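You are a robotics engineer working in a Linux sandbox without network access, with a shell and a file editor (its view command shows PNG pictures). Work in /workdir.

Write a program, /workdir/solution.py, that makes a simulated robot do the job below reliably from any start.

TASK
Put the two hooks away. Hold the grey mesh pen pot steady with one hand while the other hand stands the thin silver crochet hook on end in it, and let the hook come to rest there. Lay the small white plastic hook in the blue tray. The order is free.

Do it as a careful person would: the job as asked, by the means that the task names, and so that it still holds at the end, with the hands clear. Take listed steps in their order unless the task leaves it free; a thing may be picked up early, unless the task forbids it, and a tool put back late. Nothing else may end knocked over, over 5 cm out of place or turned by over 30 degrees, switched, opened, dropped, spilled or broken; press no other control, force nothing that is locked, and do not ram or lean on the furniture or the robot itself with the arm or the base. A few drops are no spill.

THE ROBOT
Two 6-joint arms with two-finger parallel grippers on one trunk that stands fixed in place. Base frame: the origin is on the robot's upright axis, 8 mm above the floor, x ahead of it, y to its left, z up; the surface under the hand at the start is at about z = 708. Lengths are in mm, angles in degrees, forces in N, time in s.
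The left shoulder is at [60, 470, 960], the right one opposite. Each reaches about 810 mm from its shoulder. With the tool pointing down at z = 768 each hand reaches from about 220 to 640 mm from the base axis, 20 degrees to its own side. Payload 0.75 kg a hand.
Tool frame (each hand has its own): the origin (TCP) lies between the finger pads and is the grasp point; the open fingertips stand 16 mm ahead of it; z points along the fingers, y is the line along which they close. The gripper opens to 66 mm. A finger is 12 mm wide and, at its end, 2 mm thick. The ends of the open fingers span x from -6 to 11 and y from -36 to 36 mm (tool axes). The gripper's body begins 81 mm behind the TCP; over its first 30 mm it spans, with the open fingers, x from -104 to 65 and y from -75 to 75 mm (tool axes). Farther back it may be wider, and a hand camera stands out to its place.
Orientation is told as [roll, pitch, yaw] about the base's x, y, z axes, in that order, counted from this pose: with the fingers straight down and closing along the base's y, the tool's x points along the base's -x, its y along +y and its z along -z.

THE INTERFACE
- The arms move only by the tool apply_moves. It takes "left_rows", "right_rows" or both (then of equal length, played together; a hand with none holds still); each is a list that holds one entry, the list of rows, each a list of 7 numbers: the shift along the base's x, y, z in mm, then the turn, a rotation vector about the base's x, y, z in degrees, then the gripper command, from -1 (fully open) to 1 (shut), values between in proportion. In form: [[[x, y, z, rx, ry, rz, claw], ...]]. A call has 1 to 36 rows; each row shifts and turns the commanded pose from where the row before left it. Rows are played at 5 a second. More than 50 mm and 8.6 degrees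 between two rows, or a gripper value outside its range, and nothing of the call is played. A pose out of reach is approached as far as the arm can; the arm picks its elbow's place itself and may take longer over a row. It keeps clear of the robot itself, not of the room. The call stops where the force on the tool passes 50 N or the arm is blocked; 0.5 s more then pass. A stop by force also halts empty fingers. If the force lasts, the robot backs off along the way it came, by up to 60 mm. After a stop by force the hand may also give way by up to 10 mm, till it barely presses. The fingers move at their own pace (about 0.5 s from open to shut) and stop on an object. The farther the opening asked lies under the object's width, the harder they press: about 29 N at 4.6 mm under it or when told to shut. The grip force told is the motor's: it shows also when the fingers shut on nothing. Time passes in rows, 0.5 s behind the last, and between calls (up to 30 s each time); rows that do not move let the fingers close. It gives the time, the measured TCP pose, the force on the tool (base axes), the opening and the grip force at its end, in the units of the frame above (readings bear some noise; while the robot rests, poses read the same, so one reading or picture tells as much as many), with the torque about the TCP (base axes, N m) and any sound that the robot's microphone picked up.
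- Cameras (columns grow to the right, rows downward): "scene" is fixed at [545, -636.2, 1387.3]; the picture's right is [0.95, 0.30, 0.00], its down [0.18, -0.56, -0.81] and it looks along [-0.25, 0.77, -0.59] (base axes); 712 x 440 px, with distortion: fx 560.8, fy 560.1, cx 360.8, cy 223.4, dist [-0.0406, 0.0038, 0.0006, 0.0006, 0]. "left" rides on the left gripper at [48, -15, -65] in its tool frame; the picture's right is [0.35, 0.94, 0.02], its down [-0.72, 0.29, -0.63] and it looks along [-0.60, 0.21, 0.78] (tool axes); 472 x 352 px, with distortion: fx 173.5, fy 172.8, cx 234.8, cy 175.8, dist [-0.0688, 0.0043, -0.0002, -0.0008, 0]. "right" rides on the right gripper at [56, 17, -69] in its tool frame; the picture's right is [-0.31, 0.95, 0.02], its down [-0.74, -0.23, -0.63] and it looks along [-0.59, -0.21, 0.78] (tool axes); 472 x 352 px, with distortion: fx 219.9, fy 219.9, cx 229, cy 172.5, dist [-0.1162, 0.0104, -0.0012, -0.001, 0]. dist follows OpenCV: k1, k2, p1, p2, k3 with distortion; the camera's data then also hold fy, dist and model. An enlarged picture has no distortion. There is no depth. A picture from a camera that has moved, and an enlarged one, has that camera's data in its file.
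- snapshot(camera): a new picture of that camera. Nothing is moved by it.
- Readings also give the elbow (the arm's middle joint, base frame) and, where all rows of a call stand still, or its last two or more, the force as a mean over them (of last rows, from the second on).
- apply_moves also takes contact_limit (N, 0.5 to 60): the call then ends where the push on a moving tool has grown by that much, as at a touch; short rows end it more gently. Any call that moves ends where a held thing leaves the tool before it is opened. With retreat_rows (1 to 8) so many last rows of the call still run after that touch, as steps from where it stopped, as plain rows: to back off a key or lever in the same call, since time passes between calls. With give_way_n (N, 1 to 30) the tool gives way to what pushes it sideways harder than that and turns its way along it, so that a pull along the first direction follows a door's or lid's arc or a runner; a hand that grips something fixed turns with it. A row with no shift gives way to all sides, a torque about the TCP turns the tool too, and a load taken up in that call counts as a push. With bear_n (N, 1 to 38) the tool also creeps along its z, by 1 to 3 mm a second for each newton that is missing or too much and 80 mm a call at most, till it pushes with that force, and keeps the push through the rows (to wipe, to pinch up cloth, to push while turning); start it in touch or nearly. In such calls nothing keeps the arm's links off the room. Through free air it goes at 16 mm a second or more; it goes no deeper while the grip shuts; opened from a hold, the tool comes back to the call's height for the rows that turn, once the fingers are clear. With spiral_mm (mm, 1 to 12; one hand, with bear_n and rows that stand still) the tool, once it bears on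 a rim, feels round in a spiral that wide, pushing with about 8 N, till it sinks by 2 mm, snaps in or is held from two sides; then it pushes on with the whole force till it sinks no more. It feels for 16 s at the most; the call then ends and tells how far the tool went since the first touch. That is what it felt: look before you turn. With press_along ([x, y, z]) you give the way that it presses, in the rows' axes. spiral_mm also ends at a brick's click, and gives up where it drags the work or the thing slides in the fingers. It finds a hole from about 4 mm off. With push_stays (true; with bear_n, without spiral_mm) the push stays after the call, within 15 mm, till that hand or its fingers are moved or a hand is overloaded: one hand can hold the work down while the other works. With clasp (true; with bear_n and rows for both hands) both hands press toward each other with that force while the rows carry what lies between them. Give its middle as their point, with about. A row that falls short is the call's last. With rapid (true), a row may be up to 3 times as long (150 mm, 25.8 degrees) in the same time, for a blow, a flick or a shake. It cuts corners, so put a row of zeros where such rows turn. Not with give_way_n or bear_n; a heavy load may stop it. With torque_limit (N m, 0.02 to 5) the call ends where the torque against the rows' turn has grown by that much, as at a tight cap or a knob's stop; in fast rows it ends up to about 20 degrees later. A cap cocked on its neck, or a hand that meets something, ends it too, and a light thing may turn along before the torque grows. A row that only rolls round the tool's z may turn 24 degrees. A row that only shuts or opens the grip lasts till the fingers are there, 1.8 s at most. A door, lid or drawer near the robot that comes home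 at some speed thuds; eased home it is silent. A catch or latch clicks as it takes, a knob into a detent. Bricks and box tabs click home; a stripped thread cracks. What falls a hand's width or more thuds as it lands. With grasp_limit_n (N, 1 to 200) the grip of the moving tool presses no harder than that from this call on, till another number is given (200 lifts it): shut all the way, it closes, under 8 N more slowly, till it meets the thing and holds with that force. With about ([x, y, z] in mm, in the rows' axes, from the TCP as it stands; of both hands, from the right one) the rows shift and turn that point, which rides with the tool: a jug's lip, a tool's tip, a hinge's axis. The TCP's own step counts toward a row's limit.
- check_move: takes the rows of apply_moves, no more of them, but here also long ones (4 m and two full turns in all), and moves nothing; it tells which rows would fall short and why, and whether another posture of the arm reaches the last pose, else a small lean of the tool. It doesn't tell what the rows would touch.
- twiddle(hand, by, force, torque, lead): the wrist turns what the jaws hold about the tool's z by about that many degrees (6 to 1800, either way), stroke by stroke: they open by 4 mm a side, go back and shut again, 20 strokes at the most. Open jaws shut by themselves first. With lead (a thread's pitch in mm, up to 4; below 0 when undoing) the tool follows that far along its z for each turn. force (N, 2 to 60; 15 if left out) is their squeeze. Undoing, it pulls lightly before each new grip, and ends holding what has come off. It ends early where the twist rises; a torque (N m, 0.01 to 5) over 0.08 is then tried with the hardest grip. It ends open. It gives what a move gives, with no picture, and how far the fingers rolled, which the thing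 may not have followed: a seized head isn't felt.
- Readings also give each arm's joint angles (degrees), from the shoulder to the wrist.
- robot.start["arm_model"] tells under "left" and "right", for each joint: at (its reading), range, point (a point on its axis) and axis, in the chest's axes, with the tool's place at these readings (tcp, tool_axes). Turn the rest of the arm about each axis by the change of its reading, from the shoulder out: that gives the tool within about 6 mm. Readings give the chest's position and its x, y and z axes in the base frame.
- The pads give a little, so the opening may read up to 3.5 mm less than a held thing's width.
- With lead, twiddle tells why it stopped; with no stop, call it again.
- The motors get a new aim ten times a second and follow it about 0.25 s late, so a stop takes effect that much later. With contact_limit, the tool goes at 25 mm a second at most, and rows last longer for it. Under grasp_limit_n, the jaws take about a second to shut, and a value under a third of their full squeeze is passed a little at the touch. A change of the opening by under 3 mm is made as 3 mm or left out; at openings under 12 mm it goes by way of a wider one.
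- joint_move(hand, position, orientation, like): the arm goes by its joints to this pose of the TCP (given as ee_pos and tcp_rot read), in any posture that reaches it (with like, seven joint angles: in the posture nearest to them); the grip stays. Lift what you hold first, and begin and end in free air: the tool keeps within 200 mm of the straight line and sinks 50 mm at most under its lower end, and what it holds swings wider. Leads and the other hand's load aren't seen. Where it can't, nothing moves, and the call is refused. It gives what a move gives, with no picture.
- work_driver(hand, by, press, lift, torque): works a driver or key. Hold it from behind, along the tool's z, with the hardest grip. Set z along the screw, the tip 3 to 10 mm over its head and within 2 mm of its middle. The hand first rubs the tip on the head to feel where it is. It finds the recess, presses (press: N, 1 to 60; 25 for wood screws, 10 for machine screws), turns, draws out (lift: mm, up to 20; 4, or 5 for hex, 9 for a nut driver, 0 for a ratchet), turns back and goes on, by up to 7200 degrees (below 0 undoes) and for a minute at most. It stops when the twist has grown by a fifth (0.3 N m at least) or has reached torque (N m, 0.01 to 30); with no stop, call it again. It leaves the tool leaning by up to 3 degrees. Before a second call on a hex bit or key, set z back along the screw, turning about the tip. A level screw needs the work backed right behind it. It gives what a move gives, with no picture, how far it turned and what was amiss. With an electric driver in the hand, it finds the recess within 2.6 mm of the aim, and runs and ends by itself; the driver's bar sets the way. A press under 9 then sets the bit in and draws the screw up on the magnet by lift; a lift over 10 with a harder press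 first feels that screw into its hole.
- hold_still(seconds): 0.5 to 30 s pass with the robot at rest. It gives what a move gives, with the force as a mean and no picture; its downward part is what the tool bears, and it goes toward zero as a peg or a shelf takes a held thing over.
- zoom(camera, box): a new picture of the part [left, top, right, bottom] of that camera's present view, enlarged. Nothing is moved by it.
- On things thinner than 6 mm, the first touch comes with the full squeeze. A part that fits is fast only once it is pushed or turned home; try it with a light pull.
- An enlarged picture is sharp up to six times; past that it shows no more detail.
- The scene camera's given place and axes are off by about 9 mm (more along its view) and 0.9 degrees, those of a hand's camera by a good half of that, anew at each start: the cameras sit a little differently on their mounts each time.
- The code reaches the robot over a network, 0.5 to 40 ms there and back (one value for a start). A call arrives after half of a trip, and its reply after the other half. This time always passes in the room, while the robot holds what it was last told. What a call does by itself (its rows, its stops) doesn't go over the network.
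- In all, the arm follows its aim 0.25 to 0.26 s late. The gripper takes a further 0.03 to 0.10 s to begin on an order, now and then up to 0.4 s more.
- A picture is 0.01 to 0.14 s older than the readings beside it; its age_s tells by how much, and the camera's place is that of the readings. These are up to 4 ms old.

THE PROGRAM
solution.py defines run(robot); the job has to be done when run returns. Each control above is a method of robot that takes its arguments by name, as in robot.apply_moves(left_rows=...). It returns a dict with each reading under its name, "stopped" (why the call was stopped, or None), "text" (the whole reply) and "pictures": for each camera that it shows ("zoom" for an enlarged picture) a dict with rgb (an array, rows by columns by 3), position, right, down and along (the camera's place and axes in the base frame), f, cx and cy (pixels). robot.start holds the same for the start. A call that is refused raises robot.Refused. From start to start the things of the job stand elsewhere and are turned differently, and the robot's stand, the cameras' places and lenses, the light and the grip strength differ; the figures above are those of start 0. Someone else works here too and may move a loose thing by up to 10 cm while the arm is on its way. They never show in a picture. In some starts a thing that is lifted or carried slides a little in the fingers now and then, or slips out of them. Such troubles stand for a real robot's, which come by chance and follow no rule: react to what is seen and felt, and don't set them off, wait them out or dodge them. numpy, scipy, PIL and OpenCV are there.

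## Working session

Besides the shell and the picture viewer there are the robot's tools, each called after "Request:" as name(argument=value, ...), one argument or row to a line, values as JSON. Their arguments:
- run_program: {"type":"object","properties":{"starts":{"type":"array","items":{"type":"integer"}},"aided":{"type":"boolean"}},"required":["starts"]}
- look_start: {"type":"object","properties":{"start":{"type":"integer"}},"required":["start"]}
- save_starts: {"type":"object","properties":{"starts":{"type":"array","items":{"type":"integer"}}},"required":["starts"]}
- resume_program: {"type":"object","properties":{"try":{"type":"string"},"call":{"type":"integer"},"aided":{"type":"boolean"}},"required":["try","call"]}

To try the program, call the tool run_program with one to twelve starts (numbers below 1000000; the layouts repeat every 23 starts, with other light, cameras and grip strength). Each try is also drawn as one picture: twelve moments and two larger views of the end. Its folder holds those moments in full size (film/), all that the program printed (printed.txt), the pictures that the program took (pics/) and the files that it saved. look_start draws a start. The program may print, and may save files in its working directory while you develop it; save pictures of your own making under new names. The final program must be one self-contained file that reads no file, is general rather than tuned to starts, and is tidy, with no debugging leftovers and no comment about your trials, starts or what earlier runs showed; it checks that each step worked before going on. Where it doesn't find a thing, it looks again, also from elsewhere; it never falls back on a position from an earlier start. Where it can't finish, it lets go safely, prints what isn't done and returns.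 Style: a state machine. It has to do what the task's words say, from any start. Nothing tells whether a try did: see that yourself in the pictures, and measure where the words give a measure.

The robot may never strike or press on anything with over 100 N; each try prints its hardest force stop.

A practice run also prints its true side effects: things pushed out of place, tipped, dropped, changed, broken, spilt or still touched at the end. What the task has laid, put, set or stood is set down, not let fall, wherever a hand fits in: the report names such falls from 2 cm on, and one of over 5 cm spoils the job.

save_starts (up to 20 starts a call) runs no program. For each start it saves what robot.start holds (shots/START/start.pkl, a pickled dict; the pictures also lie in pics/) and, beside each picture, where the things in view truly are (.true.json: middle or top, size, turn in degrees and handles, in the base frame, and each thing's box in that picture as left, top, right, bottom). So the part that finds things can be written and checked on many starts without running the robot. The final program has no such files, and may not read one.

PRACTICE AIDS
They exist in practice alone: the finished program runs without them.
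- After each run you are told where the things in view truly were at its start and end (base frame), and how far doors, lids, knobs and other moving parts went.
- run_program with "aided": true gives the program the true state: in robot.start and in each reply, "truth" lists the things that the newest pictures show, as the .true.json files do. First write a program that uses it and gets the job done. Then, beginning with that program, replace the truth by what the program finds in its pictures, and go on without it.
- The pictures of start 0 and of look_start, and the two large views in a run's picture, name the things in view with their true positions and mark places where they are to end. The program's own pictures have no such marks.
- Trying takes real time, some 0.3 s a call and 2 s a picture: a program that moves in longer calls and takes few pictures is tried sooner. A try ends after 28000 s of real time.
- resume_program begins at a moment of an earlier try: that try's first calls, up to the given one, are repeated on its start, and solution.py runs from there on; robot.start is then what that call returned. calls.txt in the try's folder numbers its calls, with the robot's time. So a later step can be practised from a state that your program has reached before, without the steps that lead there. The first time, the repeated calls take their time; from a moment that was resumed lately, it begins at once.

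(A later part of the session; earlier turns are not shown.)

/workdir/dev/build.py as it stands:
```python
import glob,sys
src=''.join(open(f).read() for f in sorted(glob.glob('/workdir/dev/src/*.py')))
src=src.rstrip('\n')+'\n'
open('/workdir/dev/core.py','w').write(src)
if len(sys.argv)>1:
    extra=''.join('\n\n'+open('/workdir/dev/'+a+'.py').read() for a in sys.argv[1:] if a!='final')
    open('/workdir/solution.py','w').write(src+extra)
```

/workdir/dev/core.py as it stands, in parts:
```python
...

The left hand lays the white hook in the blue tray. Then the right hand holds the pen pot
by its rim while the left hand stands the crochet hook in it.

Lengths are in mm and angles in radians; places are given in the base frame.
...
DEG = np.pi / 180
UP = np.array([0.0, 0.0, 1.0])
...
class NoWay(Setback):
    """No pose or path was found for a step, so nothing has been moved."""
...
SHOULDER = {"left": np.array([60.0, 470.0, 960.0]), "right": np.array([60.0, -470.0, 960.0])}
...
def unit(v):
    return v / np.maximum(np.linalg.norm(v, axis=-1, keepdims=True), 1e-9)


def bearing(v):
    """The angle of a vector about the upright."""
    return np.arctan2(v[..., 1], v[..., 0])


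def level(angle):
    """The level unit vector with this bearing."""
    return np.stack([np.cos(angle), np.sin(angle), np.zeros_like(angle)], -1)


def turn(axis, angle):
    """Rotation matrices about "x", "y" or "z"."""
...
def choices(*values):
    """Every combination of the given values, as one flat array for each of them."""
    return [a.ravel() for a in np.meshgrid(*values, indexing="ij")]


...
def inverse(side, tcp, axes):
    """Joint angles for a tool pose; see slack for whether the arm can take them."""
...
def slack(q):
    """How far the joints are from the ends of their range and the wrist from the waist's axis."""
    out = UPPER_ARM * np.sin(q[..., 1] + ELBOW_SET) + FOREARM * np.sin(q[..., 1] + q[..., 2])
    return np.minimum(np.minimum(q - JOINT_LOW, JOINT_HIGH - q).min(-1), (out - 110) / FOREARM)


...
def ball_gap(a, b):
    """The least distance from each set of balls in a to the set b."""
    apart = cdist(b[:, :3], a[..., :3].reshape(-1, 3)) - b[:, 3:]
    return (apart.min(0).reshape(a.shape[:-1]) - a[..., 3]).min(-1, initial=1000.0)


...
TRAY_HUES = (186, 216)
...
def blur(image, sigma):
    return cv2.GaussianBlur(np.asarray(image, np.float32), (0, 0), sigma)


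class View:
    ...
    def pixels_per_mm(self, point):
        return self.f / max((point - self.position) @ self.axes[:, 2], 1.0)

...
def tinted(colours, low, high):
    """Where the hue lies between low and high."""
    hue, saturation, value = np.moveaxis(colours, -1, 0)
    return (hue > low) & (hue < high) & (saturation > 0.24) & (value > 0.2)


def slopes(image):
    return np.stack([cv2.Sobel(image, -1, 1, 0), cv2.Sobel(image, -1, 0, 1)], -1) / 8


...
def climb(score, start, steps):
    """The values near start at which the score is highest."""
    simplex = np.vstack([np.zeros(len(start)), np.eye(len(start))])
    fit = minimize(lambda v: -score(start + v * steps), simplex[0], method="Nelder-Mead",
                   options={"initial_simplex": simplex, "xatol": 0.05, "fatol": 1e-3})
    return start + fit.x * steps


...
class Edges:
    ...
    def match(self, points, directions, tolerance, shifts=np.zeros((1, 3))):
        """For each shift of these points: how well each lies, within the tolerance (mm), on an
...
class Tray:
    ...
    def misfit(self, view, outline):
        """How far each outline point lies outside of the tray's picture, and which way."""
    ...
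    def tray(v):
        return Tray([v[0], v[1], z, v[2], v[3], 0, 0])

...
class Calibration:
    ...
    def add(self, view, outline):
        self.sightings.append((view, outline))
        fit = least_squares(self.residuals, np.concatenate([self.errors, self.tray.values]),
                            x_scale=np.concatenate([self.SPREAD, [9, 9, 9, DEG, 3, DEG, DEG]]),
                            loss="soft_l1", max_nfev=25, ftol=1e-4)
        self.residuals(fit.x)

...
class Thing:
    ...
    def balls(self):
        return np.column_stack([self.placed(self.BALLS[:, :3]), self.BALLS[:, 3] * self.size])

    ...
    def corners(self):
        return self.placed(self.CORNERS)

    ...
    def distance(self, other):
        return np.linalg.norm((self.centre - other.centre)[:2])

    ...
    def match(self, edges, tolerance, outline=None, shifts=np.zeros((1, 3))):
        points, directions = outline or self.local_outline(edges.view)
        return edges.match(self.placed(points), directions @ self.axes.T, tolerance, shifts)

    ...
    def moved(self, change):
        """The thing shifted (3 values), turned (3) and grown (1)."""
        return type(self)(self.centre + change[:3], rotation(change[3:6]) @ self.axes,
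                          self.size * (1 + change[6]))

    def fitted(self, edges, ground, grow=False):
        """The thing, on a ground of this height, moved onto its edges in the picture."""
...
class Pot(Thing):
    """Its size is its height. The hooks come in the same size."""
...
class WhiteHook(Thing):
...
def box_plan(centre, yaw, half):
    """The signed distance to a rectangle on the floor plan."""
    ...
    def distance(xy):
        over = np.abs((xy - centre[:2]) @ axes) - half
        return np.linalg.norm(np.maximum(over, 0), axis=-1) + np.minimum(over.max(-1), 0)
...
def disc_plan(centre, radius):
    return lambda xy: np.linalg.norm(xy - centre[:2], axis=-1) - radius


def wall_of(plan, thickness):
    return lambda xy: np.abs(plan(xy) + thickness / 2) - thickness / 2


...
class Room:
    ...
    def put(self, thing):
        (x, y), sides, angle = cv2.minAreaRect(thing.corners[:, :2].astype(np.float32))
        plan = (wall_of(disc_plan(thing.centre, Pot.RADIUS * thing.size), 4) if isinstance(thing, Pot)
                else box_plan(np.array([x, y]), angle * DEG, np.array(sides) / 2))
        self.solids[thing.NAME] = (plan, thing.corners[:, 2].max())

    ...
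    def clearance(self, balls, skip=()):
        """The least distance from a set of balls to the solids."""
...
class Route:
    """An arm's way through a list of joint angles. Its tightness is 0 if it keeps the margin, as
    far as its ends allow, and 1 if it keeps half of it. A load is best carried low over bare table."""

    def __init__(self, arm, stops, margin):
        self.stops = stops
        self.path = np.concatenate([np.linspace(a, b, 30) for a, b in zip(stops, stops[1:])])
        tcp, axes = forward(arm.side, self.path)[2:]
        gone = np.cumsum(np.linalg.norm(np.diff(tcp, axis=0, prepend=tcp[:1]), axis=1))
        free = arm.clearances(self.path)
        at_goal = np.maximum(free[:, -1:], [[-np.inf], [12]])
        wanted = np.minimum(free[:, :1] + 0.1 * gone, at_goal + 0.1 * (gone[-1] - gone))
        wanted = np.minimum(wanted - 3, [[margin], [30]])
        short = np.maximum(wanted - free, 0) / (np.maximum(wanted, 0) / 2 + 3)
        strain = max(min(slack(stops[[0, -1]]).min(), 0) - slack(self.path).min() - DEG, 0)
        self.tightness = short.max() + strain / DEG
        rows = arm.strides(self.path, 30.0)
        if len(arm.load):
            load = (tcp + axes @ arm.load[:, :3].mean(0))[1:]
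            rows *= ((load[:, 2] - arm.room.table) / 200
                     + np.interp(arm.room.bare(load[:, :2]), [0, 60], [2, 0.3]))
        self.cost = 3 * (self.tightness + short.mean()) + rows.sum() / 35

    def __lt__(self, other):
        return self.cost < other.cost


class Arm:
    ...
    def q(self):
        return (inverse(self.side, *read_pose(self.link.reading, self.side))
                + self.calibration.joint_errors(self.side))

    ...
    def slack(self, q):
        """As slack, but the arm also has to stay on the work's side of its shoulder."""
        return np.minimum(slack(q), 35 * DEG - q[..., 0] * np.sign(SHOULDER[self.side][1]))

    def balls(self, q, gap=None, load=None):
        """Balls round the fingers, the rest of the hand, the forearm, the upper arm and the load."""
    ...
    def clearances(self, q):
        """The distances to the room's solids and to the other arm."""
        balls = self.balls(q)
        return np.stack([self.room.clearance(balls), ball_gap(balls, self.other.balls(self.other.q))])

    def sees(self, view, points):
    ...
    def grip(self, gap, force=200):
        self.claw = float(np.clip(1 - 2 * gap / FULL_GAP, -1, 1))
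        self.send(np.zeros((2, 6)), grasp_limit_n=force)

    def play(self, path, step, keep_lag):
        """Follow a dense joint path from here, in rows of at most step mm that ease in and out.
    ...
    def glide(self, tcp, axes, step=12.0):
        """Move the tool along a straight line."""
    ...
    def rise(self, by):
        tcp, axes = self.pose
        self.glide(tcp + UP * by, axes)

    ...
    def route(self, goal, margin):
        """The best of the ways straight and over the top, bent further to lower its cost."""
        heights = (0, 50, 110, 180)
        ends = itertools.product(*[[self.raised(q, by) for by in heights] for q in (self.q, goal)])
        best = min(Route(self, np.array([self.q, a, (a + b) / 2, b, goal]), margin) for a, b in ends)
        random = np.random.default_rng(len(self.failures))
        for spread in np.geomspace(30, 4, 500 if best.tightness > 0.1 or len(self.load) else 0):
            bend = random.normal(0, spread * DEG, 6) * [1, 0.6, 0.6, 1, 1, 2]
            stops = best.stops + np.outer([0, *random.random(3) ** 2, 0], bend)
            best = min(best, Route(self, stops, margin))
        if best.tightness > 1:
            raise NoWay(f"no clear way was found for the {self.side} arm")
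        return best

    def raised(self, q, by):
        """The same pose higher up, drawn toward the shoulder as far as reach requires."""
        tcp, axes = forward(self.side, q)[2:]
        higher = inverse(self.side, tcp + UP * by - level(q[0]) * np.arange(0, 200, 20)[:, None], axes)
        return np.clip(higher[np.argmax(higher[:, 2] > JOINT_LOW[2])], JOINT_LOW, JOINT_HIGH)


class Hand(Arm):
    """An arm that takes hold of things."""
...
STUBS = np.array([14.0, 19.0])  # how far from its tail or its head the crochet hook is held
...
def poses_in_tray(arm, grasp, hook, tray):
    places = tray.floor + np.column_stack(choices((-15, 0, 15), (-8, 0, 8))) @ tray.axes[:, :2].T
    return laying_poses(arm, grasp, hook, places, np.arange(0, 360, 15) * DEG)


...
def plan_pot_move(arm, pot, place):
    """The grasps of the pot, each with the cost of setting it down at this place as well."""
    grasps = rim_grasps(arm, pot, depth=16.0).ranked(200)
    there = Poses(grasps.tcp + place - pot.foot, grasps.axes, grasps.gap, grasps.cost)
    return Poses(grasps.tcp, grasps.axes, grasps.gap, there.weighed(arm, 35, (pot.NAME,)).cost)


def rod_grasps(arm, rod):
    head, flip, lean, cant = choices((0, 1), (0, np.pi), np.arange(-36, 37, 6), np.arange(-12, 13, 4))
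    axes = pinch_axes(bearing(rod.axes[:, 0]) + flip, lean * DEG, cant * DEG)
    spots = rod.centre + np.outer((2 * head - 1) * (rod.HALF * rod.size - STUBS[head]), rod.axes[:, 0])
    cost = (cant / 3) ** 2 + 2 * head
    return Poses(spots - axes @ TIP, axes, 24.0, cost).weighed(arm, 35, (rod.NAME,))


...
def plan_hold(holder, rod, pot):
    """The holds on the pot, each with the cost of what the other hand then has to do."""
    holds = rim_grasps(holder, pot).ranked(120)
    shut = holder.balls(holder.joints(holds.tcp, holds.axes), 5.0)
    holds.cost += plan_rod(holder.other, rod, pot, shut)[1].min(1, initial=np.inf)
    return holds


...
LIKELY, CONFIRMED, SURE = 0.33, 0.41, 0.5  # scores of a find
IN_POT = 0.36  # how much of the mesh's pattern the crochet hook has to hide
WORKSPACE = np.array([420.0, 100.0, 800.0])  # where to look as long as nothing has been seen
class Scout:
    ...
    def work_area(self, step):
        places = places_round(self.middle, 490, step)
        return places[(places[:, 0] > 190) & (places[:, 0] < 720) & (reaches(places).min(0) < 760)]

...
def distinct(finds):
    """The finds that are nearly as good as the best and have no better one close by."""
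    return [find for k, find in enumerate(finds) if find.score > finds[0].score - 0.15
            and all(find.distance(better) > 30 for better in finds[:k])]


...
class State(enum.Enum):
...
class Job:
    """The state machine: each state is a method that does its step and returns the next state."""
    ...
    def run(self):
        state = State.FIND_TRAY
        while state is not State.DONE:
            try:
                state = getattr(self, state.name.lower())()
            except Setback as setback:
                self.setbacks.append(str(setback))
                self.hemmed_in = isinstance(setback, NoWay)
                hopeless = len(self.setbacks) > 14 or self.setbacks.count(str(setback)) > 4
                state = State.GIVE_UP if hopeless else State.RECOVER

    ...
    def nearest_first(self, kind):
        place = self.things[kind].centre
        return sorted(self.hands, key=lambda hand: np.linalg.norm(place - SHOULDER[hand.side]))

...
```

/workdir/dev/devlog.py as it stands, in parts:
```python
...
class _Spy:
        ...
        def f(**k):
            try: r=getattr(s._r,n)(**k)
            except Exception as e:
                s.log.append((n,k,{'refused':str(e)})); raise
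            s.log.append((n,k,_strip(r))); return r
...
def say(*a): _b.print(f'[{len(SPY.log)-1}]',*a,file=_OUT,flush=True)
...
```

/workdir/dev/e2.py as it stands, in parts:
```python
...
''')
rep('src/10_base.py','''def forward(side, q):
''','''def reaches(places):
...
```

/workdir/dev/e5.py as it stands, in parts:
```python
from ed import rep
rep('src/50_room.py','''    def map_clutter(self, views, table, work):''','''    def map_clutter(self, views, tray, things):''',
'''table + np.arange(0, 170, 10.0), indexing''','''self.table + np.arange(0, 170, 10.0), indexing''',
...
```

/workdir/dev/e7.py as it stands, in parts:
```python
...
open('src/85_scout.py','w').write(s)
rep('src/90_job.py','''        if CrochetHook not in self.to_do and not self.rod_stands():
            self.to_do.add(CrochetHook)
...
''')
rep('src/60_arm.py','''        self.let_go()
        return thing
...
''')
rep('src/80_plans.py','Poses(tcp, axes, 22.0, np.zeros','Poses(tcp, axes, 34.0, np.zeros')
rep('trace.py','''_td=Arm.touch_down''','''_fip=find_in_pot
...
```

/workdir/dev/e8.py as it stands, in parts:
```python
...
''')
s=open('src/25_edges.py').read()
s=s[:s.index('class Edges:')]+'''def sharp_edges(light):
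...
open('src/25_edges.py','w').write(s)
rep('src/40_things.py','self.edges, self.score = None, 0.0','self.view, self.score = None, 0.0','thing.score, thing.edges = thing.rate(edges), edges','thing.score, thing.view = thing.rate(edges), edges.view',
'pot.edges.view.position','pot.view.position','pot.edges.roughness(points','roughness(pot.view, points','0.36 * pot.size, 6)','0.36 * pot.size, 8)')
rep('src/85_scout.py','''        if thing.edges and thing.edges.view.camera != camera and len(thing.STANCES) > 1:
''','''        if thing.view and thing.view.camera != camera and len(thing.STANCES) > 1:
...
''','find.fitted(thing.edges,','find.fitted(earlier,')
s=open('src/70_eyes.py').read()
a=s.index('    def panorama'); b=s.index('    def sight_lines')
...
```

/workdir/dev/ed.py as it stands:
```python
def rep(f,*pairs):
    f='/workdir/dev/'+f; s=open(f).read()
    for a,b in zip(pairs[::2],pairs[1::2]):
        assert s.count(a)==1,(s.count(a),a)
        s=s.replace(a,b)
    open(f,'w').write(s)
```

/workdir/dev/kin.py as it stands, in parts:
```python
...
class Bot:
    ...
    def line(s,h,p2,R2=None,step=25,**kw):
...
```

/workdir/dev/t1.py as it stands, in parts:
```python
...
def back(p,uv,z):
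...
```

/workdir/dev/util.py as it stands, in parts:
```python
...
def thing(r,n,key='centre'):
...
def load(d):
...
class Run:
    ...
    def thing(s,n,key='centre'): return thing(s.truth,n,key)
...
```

```bash
cd /workdir/dev && for f in src/*.py; do awk -v f=$f 'length>100{print substr(f,5,2)":"NR": "$0}' $f; done
```

```text
25:35:     sharp = np.einsum("ijk,ijk->ij", slopes(blur(light, 1.0) - blur(light, 3.0)), unit(slope)).clip(0)
25:62:         self.marked = blur((self.pale | tinted(colours, *TRAY_HUES)) <= cv2.dilate(strong, None), 1.5)
30:202:         return max(np.abs(self.tray.misfit(view, outline)[0]).mean() / view.pixels_per_mm(self.tray.place)
40:91:             best = climb(lambda values: thing.moved(values @ ways).match(edges, tolerance, outline).mean(),
40:191:         profile = np.array([(-x, y, -z), (x, y, -z), (x, y, self.SHORT - z), (x - t, y, self.SHORT - z),
50:70:         plan = (wall_of(disc_plan(thing.centre, Pot.RADIUS * thing.size), 4) if isinstance(thing, Pot)
60:24:     far as its ends allow, and 1 if it keeps half of it. A load is best carried low over bare table."""
60:89:         """Balls round the fingers, the rest of the hand, the forearm, the upper arm and the load."""
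60:109:         return np.stack([self.room.clearance(balls), ball_gap(balls, self.other.balls(self.other.q))])
60:119:         parts = np.int32(1 + (np.linalg.norm(np.reshape(rows, (-1, 2, 3)), axis=2) // [45, 8]).max(1))
60:147:         pace = np.ones(max(count, 1)) if count < 3 else np.r_[0.3, 0.7, np.ones(count - 2), 0.7, 0.3]
60:209:             self.play(self.route(goal, margin).path, 22.0 if len(self.load) else 30.0, keep_lag=False)
60:215:         best = min(Route(self, np.array([self.q, a, (a + b) / 2, b, goal]), margin) for a, b in ends)
60:228:         higher = inverse(self.side, tcp + UP * by - level(q[0]) * np.arange(0, 200, 20)[:, None], axes)
70:62:             view.rgb = cv2.blendLinear(cv2.transform(rgb, np.diag(gain)), view.rgb, share, 1 - share)
70:102:     usable = ((arm.slack(q) > 10 * DEG) & (unit(line)[:, 2] > np.sin(steepness)) & (q[:, 1] > -50 * DEG)
70:118:     tcp = SHOULDER[arm.side] * [1, 1, 0] + level(heading) * reach[:, None] + np.outer(height + rise, UP)
70:122:     return q[np.argmax(merit - 1e3 * (arm.slack(q) < 0) - 20 * np.maximum(25 - arm.clearances(q).min(0), 0))]
80:78:     sight = np.pad(target + line[:, None] * np.linspace(0.25, 1, 8)[:, None], ((0, 0), (0, 0), (0, 1)))
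80:149:     head, flip, lean, cant = choices((0, 1), (0, np.pi), np.arange(-36, 37, 6), np.arange(-12, 13, 4))
80:151:     spots = rod.centre + np.outer((2 * head - 1) * (rod.HALF * rod.size - STUBS[head]), rod.axes[:, 0])
80:158:     yaws = bearing(first.axes[:, 0]) - bearing(rod.axes[:, 0]) + np.add(*choices((0, 180), (-20, 0, 20))) * DEG
85:133:                         for find in distinct(self.find(kind, edges, self.work_area(3), stances))[:3]:
85:162:         finds = [thing.fitted(edges, self.room.table + by) for by in ((-3, 0, 3) if kind is Pot else [0])]
85:166:             find.score = find.match(edges, 0.7, outline)[0, seen].sum() / max(seen.sum(), len(seen) / 4)
90:32:         self.hands = [Hand(side, self.link, self.calibration, self.room) for side in ("right", "left")]
90:121:             hands = [hand for hand in self.nearest_first(CrochetHook) if rod_grasps(hand, rod).possible]
90:124:                 if (rod.distance(pot) > 170 or not strayed) and plan_hold(hand.other, rod, pot).possible:
90:165:             pose = poses_in_tray(hand, hand.grasp, hand.thing, tray).best("to lay the white hook down")
90:188:         pose = poses_as_first(hand, hand.grasp, hand.thing, first).best("to lay the crochet hook back")
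90:250:         hand = min(self.hands, key=lambda hand: plan_pot_move(hand, pot, place).cost.min(initial=np.inf))
```

```bash
cd /workdir/dev && cp -r src /workdir/tmp/src_before_tidy && python3 - <<'EOF'
from ed import rep
rep('src/10_base.py',
'''The left hand lays the white hook in the blue tray. Then the right hand holds the pen pot
by its rim while the left hand stands the crochet hook in it.
''','''The arms and cameras are first calibrated on the blue tray. One hand then lays the white hook
in the tray. After that one hand holds the pen pot by its rim while the other stands the
crochet hook in it. A pot that only one hand can reach is fetched for this and put back.

After each part of the job, and after any setback, the table is surveyed anew, and the next
step is chosen by what is seen. The state machine is the class Job, at the end of this file.
''')
rep('src/25_edges.py',
'''    sharp = np.einsum("ijk,ijk->ij", slopes(blur(light, 1.0) - blur(light, 3.0)), unit(slope)).clip(0)
''','''    detail = blur(light, 1.0) - blur(light, 3.0)
    sharp = np.einsum("ijk,ijk->ij", slopes(detail), unit(slope)).clip(0)
''',
'''        self.marked = blur((self.pale | tinted(colours, *TRAY_HUES)) <= cv2.dilate(strong, None), 1.5)
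''','''        ground = self.pale | tinted(colours, *TRAY_HUES)
        self.marked = blur(ground <= cv2.dilate(strong, None), 1.5)
''')
rep('src/30_tray.py',
'''        return max(np.abs(self.tray.misfit(view, outline)[0]).mean() / view.pixels_per_mm(self.tray.place)
                   for view, outline in self.sightings)
''','''        return max(np.abs(self.tray.misfit(view, outline)[0]).mean()
                   / view.pixels_per_mm(self.tray.place) for view, outline in self.sightings)
''')
rep('src/40_things.py',
'''            best = climb(lambda values: thing.moved(values @ ways).match(edges, tolerance, outline).mean(),
''','''            best = climb(lambda v: thing.moved(v @ ways).match(edges, tolerance, outline).mean(),
''',
'''        profile = np.array([(-x, y, -z), (x, y, -z), (x, y, self.SHORT - z), (x - t, y, self.SHORT - z),
''','''        lip = self.SHORT - z
        profile = np.array([(-x, y, -z), (x, y, -z), (x, y, lip), (x - t, y, lip),
''')
rep('src/50_room.py',
'''        (x, y), sides, angle = cv2.minAreaRect(thing.corners[:, :2].astype(np.float32))
        plan = (wall_of(disc_plan(thing.centre, Pot.RADIUS * thing.size), 4) if isinstance(thing, Pot)
                else box_plan(np.array([x, y]), angle * DEG, np.array(sides) / 2))
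''','''        if isinstance(thing, Pot):
            plan = wall_of(disc_plan(thing.centre, Pot.RADIUS * thing.size), 4)
        else:
            middle, sides, angle = cv2.minAreaRect(thing.corners[:, :2].astype(np.float32))
            plan = box_plan(np.array(middle), angle * DEG, np.array(sides) / 2)
''')
rep('src/60_arm.py',
'''    """An arm's way through a list of joint angles. Its tightness is 0 if it keeps the margin, as
    far as its ends allow, and 1 if it keeps half of it. A load is best carried low over bare table."""
''','''    """An arm's way through a list of joint angles. Its tightness is 0 if it keeps the margin, as
    far as its ends allow, and 1 if it keeps half of it. A load is best carried low and over bare
    table."""
''',
'''        """Balls round the fingers, the rest of the hand, the forearm, the upper arm and the load."""
''','''        """Balls round the fingers, the rest of the hand, forearm, upper arm and load."""
''',
'''        balls = self.balls(q)
        return np.stack([self.room.clearance(balls), ball_gap(balls, self.other.balls(self.other.q))])
''','''        balls, others = self.balls(q), self.other.balls(self.other.q)
        return np.stack([self.room.clearance(balls), ball_gap(balls, others)])
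''',
'''        parts = np.int32(1 + (np.linalg.norm(np.reshape(rows, (-1, 2, 3)), axis=2) // [45, 8]).max(1))
''','''        """Play these shifts and turns, in as many rows and calls as they take."""
        lengths = np.linalg.norm(np.reshape(rows, (-1, 2, 3)), axis=2)
        parts = np.int32(1 + (lengths // [45, 8]).max(1))
''',
'''        pace = np.ones(max(count, 1)) if count < 3 else np.r_[0.3, 0.7, np.ones(count - 2), 0.7, 0.3]
''','''        pace = np.ones(count) if count < 3 else np.r_[0.3, 0.7, np.ones(count - 2), 0.7, 0.3]
''',
'''            self.play(self.route(goal, margin).path, 22.0 if len(self.load) else 30.0, keep_lag=False)
''','''            step = 22.0 if len(self.load) else 30.0
            self.play(self.route(goal, margin).path, step, keep_lag=False)
''',
'''        heights = (0, 50, 110, 180)
        ends = itertools.product(*[[self.raised(q, by) for by in heights] for q in (self.q, goal)])
        best = min(Route(self, np.array([self.q, a, (a + b) / 2, b, goal]), margin) for a, b in ends)
''','''        here, heights = self.q, (0, 50, 110, 180)
        ends = itertools.product(*[[self.raised(q, by) for by in heights] for q in (here, goal)])
        best = min(Route(self, np.array([here, a, (a + b) / 2, b, goal]), margin) for a, b in ends)
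''',
'''        higher = inverse(self.side, tcp + UP * by - level(q[0]) * np.arange(0, 200, 20)[:, None], axes)
''','''        inward = -level(q[0]) * np.arange(0, 200, 20)[:, None]
        higher = inverse(self.side, tcp + UP * by + inward, axes)
''')
rep('src/70_eyes.py',
'''            view.rgb = cv2.blendLinear(cv2.transform(rgb, np.diag(gain)), view.rgb, share, 1 - share)
''','''            rgb = cv2.transform(rgb, np.diag(gain))
            view.rgb = cv2.blendLinear(rgb, view.rgb, share, 1 - share)
''',
'''    usable = ((arm.slack(q) > 10 * DEG) & (unit(line)[:, 2] > np.sin(steepness)) & (q[:, 1] > -50 * DEG)
              & (np.abs(q[:, 3]) < 70 * DEG) & (q[:, 4] > 35 * DEG))
''','''    usable = ((arm.slack(q) > 10 * DEG) & (unit(line)[:, 2] > np.sin(steepness))
              & (q[:, 1] > -50 * DEG) & (np.abs(q[:, 3]) < 70 * DEG) & (q[:, 4] > 35 * DEG))
''',
'''    tcp = SHOULDER[arm.side] * [1, 1, 0] + level(heading) * reach[:, None] + np.outer(height + rise, UP)
''','''    tcp = SHOULDER[arm.side] + level(heading) * reach[:, None]
    tcp[:, 2] = height + rise
''',
'''    return q[np.argmax(merit - 1e3 * (arm.slack(q) < 0) - 20 * np.maximum(25 - arm.clearances(q).min(0), 0))]
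''','''    merit -= 1e3 * (arm.slack(q) < 0) + 20 * np.maximum(25 - arm.clearances(q).min(0), 0)
    return q[merit.argmax()]
''')
rep('src/80_plans.py',
'''    sight = np.pad(target + line[:, None] * np.linspace(0.25, 1, 8)[:, None], ((0, 0), (0, 0), (0, 1)))
''','''    sight = np.insert(target + line[:, None] * np.linspace(0.25, 1, 8)[:, None], 3, 0, axis=2)
''',
'''    head, flip, lean, cant = choices((0, 1), (0, np.pi), np.arange(-36, 37, 6), np.arange(-12, 13, 4))
''','''    head, flip, lean, cant = choices((0, 1), (0, np.pi), np.arange(-36, 37, 6),
                                     np.arange(-12, 13, 4))
''',
'''    spots = rod.centre + np.outer((2 * head - 1) * (rod.HALF * rod.size - STUBS[head]), rod.axes[:, 0])
''','''    along = (2 * head - 1) * (rod.HALF * rod.size - STUBS[head])
    spots = rod.centre + np.outer(along, rod.axes[:, 0])
''',
'''    yaws = bearing(first.axes[:, 0]) - bearing(rod.axes[:, 0]) + np.add(*choices((0, 180), (-20, 0, 20))) * DEG
''','''    back = bearing(first.axes[:, 0]) - bearing(rod.axes[:, 0])
    yaws = back + np.add(*choices((0, 180), (-20, 0, 20))) * DEG
''')
rep('src/85_scout.py',
'IN_POT = 0.36','IN_POT = 0.4',
'''                        for find in distinct(self.find(kind, edges, self.work_area(3), stances))[:3]:
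''','''                        finds = self.find(kind, edges, self.work_area(3), stances)
                        for find in distinct(finds)[:3]:
''',
'''        finds = [thing.fitted(edges, self.room.table + by) for by in ((-3, 0, 3) if kind is Pot else [0])]
''','''        grounds = self.room.table + np.array([-3, 0, 3] if kind is Pot else [0])
        finds = [thing.fitted(edges, ground) for ground in grounds]
''',
'''            find.score = find.match(edges, 0.7, outline)[0, seen].sum() / max(seen.sum(), len(seen) / 4)
''','''            matches = find.match(edges, 0.7, outline)[0, seen]
            find.score = matches.sum() / max(len(matches), len(seen) / 4)
''')
rep('src/90_job.py',
'''        self.hands = [Hand(side, self.link, self.calibration, self.room) for side in ("right", "left")]
''','''        self.hands = [Hand(side, self.link, self.calibration, self.room)
                      for side in ("right", "left")]
''',
'''            hands = [hand for hand in self.nearest_first(CrochetHook) if rod_grasps(hand, rod).possible]
            strayed = rod.distance(self.scout.first[CrochetHook]) > 50
            for hand in hands:
                if (rod.distance(pot) > 170 or not strayed) and plan_hold(hand.other, rod, pot).possible:
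''','''            hands = [hand for hand in self.nearest_first(CrochetHook)
                     if rod_grasps(hand, rod).possible]
            strayed = rod.distance(self.scout.first[CrochetHook]) > 50
            cramped = strayed and rod.distance(pot) < 170
            for hand in hands:
                if not cramped and plan_hold(hand.other, rod, pot).possible:
''',
'''            pose = poses_in_tray(hand, hand.grasp, hand.thing, tray).best("to lay the white hook down")
''','''            pose = poses_in_tray(hand, hand.grasp, hand.thing, tray).best("to reach into the tray")
''',
'''.best("to lay the crochet hook back")''','''.best("to lay the hook back")''',
'''        hand = min(self.hands, key=lambda hand: plan_pot_move(hand, pot, place).cost.min(initial=np.inf))
        self.worker = hand
''','''        costs = [plan_pot_move(hand, pot, place).cost.min(initial=np.inf) for hand in self.hands]
        hand = self.worker = self.hands[np.argmin(costs)]
''')
EOF
python3 build.py; python3 lint.py core.py; awk 'length>100' core.py
```

```text
undefined set()
unused ['__getitem__', '__lt__']
unused attrs []
unknown self attrs set()
long [] lines 2014
```

```bash
cd /workdir/dev && python3 - <<'EOF'
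from ed import rep
rep('src/90_job.py',
'''            except Setback as setback:
                self.setbacks''','''            except (Setback, ValueError, cv2.error) as setback:  # the last two come from failed fits
                self.setbacks''')
EOF
cat > faults.py <<'EOF'

def _fault():
    t=[t for t in SPY.log[0][2]['truth'] if t['name']=='pen pot'][0]['centre']
    known={'back':(282,-87),'white':(393,-62),'stand':(241,41),'tray':(363,46)}
    return min(known,key=lambda k:np.hypot(known[k][0]-t[0],known[k][1]-t[1]))
_ch=Job.choose
def _ch2(s):
    r=_ch(s)
    if r is State.HOLD_POT and _fault()=='back' and not hasattr(s,'_f'):
        s._f=1; rod=s.things[CrochetHook]; f=rod.moved(np.array([-60,-50,0,0,0,0.7,0])); f.score=1; s.scout.first[CrochetHook]=f; say('FAULT back'); return State.LAY_BACK_CROCHET_HOOK
    return r
Job.choose=_ch2
_lw=Job.lay_white_hook
def _lw2(s):
    if _fault()=='white' and not hasattr(s,'_f'):
        s._f=1; h=s.worker; tcp,ax=h.pose; h.glide(tcp+UP*10,ax@turn('y',0.5)); h.grip(30); h.rise(20); h.grip(0); say('FAULT white')
    return _lw(s)
Job.lay_white_hook=_lw2
_st=Job.stand_crochet_hook
def _st2(s):
    if _fault()=='stand': say('FAULT stand'); raise NoWay('injected')
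    if _fault()=='tray' and not hasattr(s,'_f'):
        s._f=1; h=s.worker; h.rise(10); tcp,ax=h.pose; d=s.scout.tray.place+[10,25,0]-h.thing.centre; d[2]=0; h.glide(tcp+d,ax); h.grip(30); h.rise(30); h.grip(0); say('FAULT tray')
    return _st(s)
Job.stand_crochet_hook=_st2
EOF
python3 build.py; awk 'length>100' core.py; python3 build.py devlog trace faults
```

```text
            except (Setback, ValueError, cv2.error) as setback:  # the last two come from failed fits
```

Request:
run_program(
  starts=[63,64,65,66],
  aided=true,
)

```text
start 63: the program ran to its end; ended at 342 s after 219 calls; force stops 0; side effects: none; picture: runs/027_start63/film.png
truly, at the start (base frame, mm): pen pot middle [363.0, 46.0, 852.0], turned 148.0 degrees; crochet hook middle [387.0, 438.0, 804.0], turned -101.0 degrees; pot top [363.0, 46.0, 806.0], turned 148.0 degrees; white printed hook middle [265.0, 363.0, 817.0], turned 99.0 degrees; blue parts tray top [407.0, 254.0, 805.0], turned 143.0 degrees; blue parts tray middle [407.0, 254.0, 816.0], turned -127.0 degrees; press heater switch middle [556.0, -20.0, 837.0], turned to -12.0 degrees (shut -12.0, open 12.0); plate cleaner bottle trigger middle [548.0, 525.0, 991.0], turned to -0.0 degrees (shut 0.0, open 20.0); press cord middle [588.0, 77.0, 822.0]; press plug middle [579.0, 185.0, 846.0], turned 0.0 degrees; kitchen scale tare button middle [535.0, 321.0, 822.0], slid to -0.0 (shut 0.0, open 2.0); press handle middle [627.0, -104.0, 951.0], slid to -0.0 (shut 0.0, open 47.0); plate cleaner bottle middle [523.0, 545.0, 920.0], turned 141.0 degrees; insert press middle [617.0, -83.0, 914.0], turned 0.0 degrees; blue mounting block middle [549.0, -209.0, 812.0], turned 0.0 degrees; kitchen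 scale middle [625.0, 380.0, 811.0], turned -90.0 degrees
truly, at the end (base frame, mm): pen pot middle [361.0, 40.0, 852.0], turned 147.0 degrees; crochet hook middle [371.0, 64.0, 866.0], turned -75.0 degrees; pot top [361.0, 40.0, 806.0], turned 147.0 degrees; white printed hook middle [410.0, 253.0, 821.0], turned 99.0 degrees; blue parts tray top [409.0, 253.0, 805.0], turned 143.0 degrees; blue parts tray middle [409.0, 253.0, 816.0], turned -127.0 degrees; kitchen scale tare button middle [535.0, 321.0, 822.0], slid to -0.0 (shut 0.0, open 2.0); plate cleaner bottle trigger middle [548.0, 525.0, 991.0], turned to -0.0 degrees (shut 0.0, open 20.0); plate cleaner bottle middle [523.0, 545.0, 920.0], turned 141.0 degrees; dryer start key middle [562.0, -269.0, 846.0], slid to -0.0 (shut 0.0, open 2.0); dryer heat dial middle [563.0, -406.0, 856.0], turned to 0.0 degrees (shut 0.0, open 90.0); press plug middle [579.0, 185.0, 846.0], turned 0.0 degrees; blue mounting block middle [549.0, -209.0, 812.0], turned 0.0 degrees
truly, parts that move: press heater switch turns from -12 (shut) to 12 (open) degrees: -12 at the start, -12 to -12 on the way, -12 at the end; plate cleaner bottle trigger turns from 0 (shut) to 20 (open) degrees: -0 at the start, -0 to -0 on the way, -0 at the end; kitchen scale tare button slides from 0 (shut) to 2 (open) mm: -0 at the start, -0 to -0 on the way, -0 at the end; press handle slides from 0 (shut) to 47 (open) mm: -0 at the start, -0 to -0 on the way, -0 at the end; dryer heat dial turns from 0 (shut) to 90 (open) degrees: 0 at the start, 0 to 0 on the way, 0 at the end; dryer start key slides from 0 (shut) to 2 (open) mm: -0 at the start, -0 to -0 on the way, -0 at the end

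start 64: the program ran to its end; ended at 581 s after 446 calls; force stops 0; side effects: none; picture: runs/027_start64/film.png
truly, at the start (base frame, mm): pen pot middle [241.0, 41.0, 769.0], turned 117.0 degrees; crochet hook middle [377.0, 397.0, 727.0], turned 85.0 degrees; pot top [241.0, 41.0, 728.0], turned 117.0 degrees; white printed hook middle [372.0, 279.0, 738.0], turned -165.0 degrees; blue parts tray top [387.0, 144.0, 727.0], turned 109.0 degrees; press heater switch middle [495.0, -17.0, 757.0], turned to -12.0 degrees (shut -12.0, open 12.0); press handle middle [557.0, -96.0, 862.0], slid to -0.0 (shut 0.0, open 43.0); plate cleaner bottle trigger middle [509.0, 498.0, 899.0], turned to -0.0 degrees (shut 0.0, open 20.0); blue parts tray middle [387.0, 144.0, 737.0], turned -161.0 degrees; press cord middle [527.0, 71.0, 744.0]; plate cleaner bottle middle [480.0, 506.0, 833.0], turned 165.0 degrees; blue mounting block middle [421.0, -171.0, 734.0], turned 44.0 degrees; insert press middle [548.0, -77.0, 828.0], turned -2.0 degrees; press plug middle [523.0, 171.0, 765.0], turned -2.0 degrees; kitchen scale tare button middle [472.0, 302.0, 743.0], slid to -0.0 (shut 0.0, open 2.0); dryer start key middle [491.0, -246.0, 765.0], slid to -0.0 (shut 0.0, open 1.0)
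truly, at the end (base frame, mm): pen pot middle [243.0, 45.0, 769.0], turned 120.0 degrees; crochet hook middle [376.0, 395.0, 727.0], turned 82.0 degrees; pot top [243.0, 45.0, 728.0], turned 120.0 degrees; white printed hook middle [385.0, 144.0, 742.0], turned -164.0 degrees; blue parts tray top [387.0, 144.0, 727.0], turned 109.0 degrees; blue parts tray middle [387.0, 144.0, 737.0], turned -161.0 degrees; dryer heat dial middle [487.0, -371.0, 775.0], turned to 0.0 degrees (shut 0.0, open 90.0); kitchen scale tare button middle [472.0, 302.0, 743.0], slid to -0.0 (shut 0.0, open 2.0); blue mounting block middle [421.0, -171.0, 734.0], turned 44.0 degrees; plate cleaner bottle trigger middle [509.0, 498.0, 899.0], turned to -0.0 degrees (shut 0.0, open 20.0); plate cleaner bottle middle [480.0, 506.0, 833.0], turned 165.0 degrees; press plug middle [523.0, 171.0, 765.0], turned -2.0 degrees; spool dryer middle [572.0, -319.0, 761.0], turned -2.0 degrees; light strip switch middle [542.0, -489.0, 779.0], turned to 12.0 degrees (shut -12.0, open 12.0); heat key middle [540.0, -513.0, 776.0], slid to -0.0 (shut 0.0, open 1.0); kitchen scale middle [564.0, 338.0, 733.0], turned -101.0 degrees
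truly, parts that move: press heater switch turns from -12 (shut) to 12 (open) degrees: -12 at the start, -12 to -12 on the way, -12 at the end; press handle slides from 0 (shut) to 43 (open) mm: -0 at the start, -0 to -0 on the way, -0 at the end; plate cleaner bottle trigger turns from 0 (shut) to 20 (open) degrees: -0 at the start, -0 to -0 on the way, -0 at the end; kitchen scale tare button slides from 0 (shut) to 2 (open) mm: -0 at the start, -0 to -0 on the way, -0 at the end; dryer start key slides from 0 (shut) to 1 (open) mm: -0 at the start, -0 to -0 on the way, -0 at the end; dryer heat dial turns from 0 (shut) to 90 (open) degrees: 0 at the start, 0 to 0 on the way, 0 at the end; brass insert slides from 0 (shut) to 5 (open) mm: 0 at the start, 0 to 0 on the way, 0 at the end; dryer lid turns from 0 (shut) to 100 (open) degrees: -0 at the start, -0 to -0 on the way, -0 at the end
Not done: the crochet hook does not stand in the pen pot. Reason: injected.

start 65: the program ran to its end; ended at 303 s after 206 calls; force stops 0; side effects: none; picture: runs/027_start65/film.png
truly, at the start (base frame, mm): pen pot middle [282.0, -87.0, 784.0], turned -130.0 degrees; crochet hook middle [374.0, 400.0, 739.0], turned 135.0 degrees; pot top [282.0, -87.0, 740.0], turned -130.0 degrees; white printed hook middle [304.0, 221.0, 751.0], turned 89.0 degrees; blue parts tray top [384.0, 144.0, 739.0], turned -95.0 degrees; plate cleaner bottle trigger middle [539.0, 469.0, 909.0], turned to -0.0 degrees (shut 0.0, open 20.0); plate cleaner bottle middle [510.0, 463.0, 844.0], turned -169.0 degrees; press handle middle [516.0, -158.0, 873.0], slid to -0.0 (shut 0.0, open 43.0); press heater switch middle [460.0, -75.0, 768.0], turned to -12.0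 degrees (shut -12.0, open 12.0); press cord middle [499.0, 10.0, 755.0]; press plug middle [502.0, 108.0, 776.0], turned -6.0 degrees; blue parts tray middle [384.0, 144.0, 749.0], turned -5.0 degrees; insert press middle [508.0, -138.0, 839.0], turned -6.0 degrees; lid middle [602.0, 415.0, 773.0], turned -112.0 degrees; dryer plug middle [588.0, 98.0, 776.0], turned -6.0 degrees; blue mounting block middle [434.0, -246.0, 746.0], turned -6.0 degrees
truly, at the end (base frame, mm): pen pot middle [283.0, -88.0, 784.0], turned -131.0 degrees; crochet hook middle [299.0, -69.0, 797.0], turned -76.0 degrees; pot top [283.0, -88.0, 740.0], turned -131.0 degrees; white printed hook middle [387.0, 144.0, 754.0], turned 104.0 degrees; blue parts tray top [384.0, 144.0, 739.0], turned -95.0 degrees; dryer start key middle [439.0, -301.0, 776.0], slid to -0.0 (shut 0.0, open 1.0); dryer heat dial middle [426.0, -425.0, 786.0], turned to 0.0 degrees (shut 0.0, open 90.0); brass insert middle [434.0, -246.0, 757.0], slid to 0.0 (shut 0.0, open 5.0); blue mounting block middle [434.0, -246.0, 746.0], turned -6.0 degrees; blue parts tray middle [384.0, 144.0, 749.0], turned -5.0 degrees; kitchen scale tare button middle [477.0, 236.0, 754.0], slid to -0.0 (shut 0.0, open 2.0); plate cleaner bottle middle [510.0, 463.0, 844.0], turned -169.0 degrees; spool dryer middle [514.0, -380.0, 772.0], turned -6.0 degrees; press handle middle [516.0, -158.0, 873.0], slid to -0.0 (shut 0.0, open 43.0); plate cleaner bottle trigger middle [539.0, 469.0, 909.0], turned to -0.0 degrees (shut 0.0, open 20.0); dryer lid middle [540.0, -378.0, 812.0], turned to -0.0 degrees (shut 0.0, open 100.0)
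truly, parts that move: plate cleaner bottle trigger turns from 0 (shut) to 20 (open) degrees: -0 at the start, -0 to -0 on the way, -0 at the end; press handle slides from 0 (shut) to 43 (open) mm: -0 at the start, -0 to -0 on the way, -0 at the end; press heater switch turns from -12 (shut) to 12 (open) degrees: -12 at the start, -12 to -12 on the way, -12 at the end; kitchen scale tare button slides from 0 (shut) to 2 (open) mm: -0 at the start, -0 to -0 on the way, -0 at the end; dryer start key slides from 0 (shut) to 1 (open) mm: -0 at the start, -0 to -0 on the way, -0 at the end; dryer heat dial turns from 0 (shut) to 90 (open) degrees: 0 at the start, 0 to 0 on the way, 0 at the end; dryer lid turns from 0 (shut) to 100 (open) degrees: -0 at the start, -0 to -0 on the way, -0 at the end; brass insert slides from 0 (shut) to 5 (open) mm: 0 at the start, 0 to 0 on the way, 0 at the end

start 66: the program ran to its end; ended at 2229 s after 1093 calls; force stops 0; side effects: white hook on the floor; white hook was dropped, not set down; picture: runs/027_start66/film.png
truly, at the start (base frame, mm): pen pot middle [393.0, -62.0, 834.0], turned 159.0 degrees; crochet hook middle [397.0, 460.0, 789.0], turned 25.0 degrees; pot top [393.0, -62.0, 790.0], turned 159.0 degrees; white printed hook middle [264.0, 276.0, 801.0], turned 130.0 degrees; blue parts tray top [430.0, 213.0, 789.0], turned 171.0 degrees; press heater switch middle [564.0, -7.0, 821.0], turned to -12.0 degrees (shut -12.0, open 12.0); blue parts tray middle [430.0, 213.0, 800.0], turned -99.0 degrees; press handle middle [637.0, -87.0, 934.0], slid to -0.0 (shut 0.0, open 46.0); press cord middle [593.0, 90.0, 807.0]; press plug middle [581.0, 195.0, 829.0], turned 2.0 degrees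; kitchen scale tare button middle [508.0, 328.0, 806.0], slid to -0.0 (shut 0.0, open 2.0); insert press middle [626.0, -67.0, 897.0], turned 2.0 degrees; blue mounting block middle [563.0, -193.0, 796.0], turned 2.0 degrees; plate cleaner bottle trigger middle [544.0, 560.0, 973.0], turned to -0.0 degrees (shut 0.0, open 20.0); dryer start key middle [577.0, -252.0, 829.0], slid to -0.0 (shut 0.0, open 2.0); plate cleaner bottle middle [512.0, 560.0, 902.0], turned -179.0 degrees
truly, at the end (base frame, mm): pen pot middle [393.0, -62.0, 834.0], turned 158.0 degrees; crochet hook middle [392.0, -38.0, 847.0], turned -31.0 degrees; pot top [393.0, -62.0, 790.0], turned 158.0 degrees; blue parts tray top [430.0, 213.0, 789.0], turned 171.0 degrees; blue parts tray middle [430.0, 213.0, 800.0], turned -99.0 degrees; kitchen scale tare button middle [508.0, 328.0, 806.0], slid to -0.0 (shut 0.0, open 2.0); plate cleaner bottle middle [512.0, 560.0, 902.0], turned -179.0 degrees; plate cleaner bottle trigger middle [544.0, 560.0, 973.0], turned to -0.0 degrees (shut 0.0, open 20.0); dryer heat dial middle [581.0, -386.0, 840.0], turned to 0.0 degrees (shut 0.0, open 90.0); press plug middle [581.0, 195.0, 829.0], turned 2.0 degrees; dryer start key middle [577.0, -252.0, 829.0], slid to -0.0 (shut 0.0, open 2.0); kitchen scale middle [597.0, 385.0, 795.0], turned -90.0 degrees
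truly, parts that move: press heater switch turns from -12 (shut) to 12 (open) degrees: -12 at the start, -12 to -12 on the way, -12 at the end; press handle slides from 0 (shut) to 46 (open) mm: -0 at the start, -0 to -0 on the way, -0 at the end; kitchen scale tare button slides from 0 (shut) to 2 (open) mm: -0 at the start, -0 to -0 on the way, -0 at the end; plate cleaner bottle trigger turns from 0 (shut) to 20 (open) degrees: -0 at the start, -0 to -0 on the way, -0 at the end; dryer start key slides from 0 (shut) to 2 (open) mm: -0 at the start, -0 to -0 on the way, -0 at the end; dryer heat dial turns from 0 (shut) to 90 (open) degrees: 0 at the start, 0 to 0 on the way, 0 at the end; dryer lid turns from 0 (shut) to 100 (open) degrees: -0 at the start, -0 to -0 on the way, -0 at the end; brass insert slides from 0 (shut) to 5 (open) mm: 0 at the start, 0 to 0 on the way, 0 at the end
Not done: the white hook does not lie in the blue tray. Reason: the white hook is not where it was seen.
```

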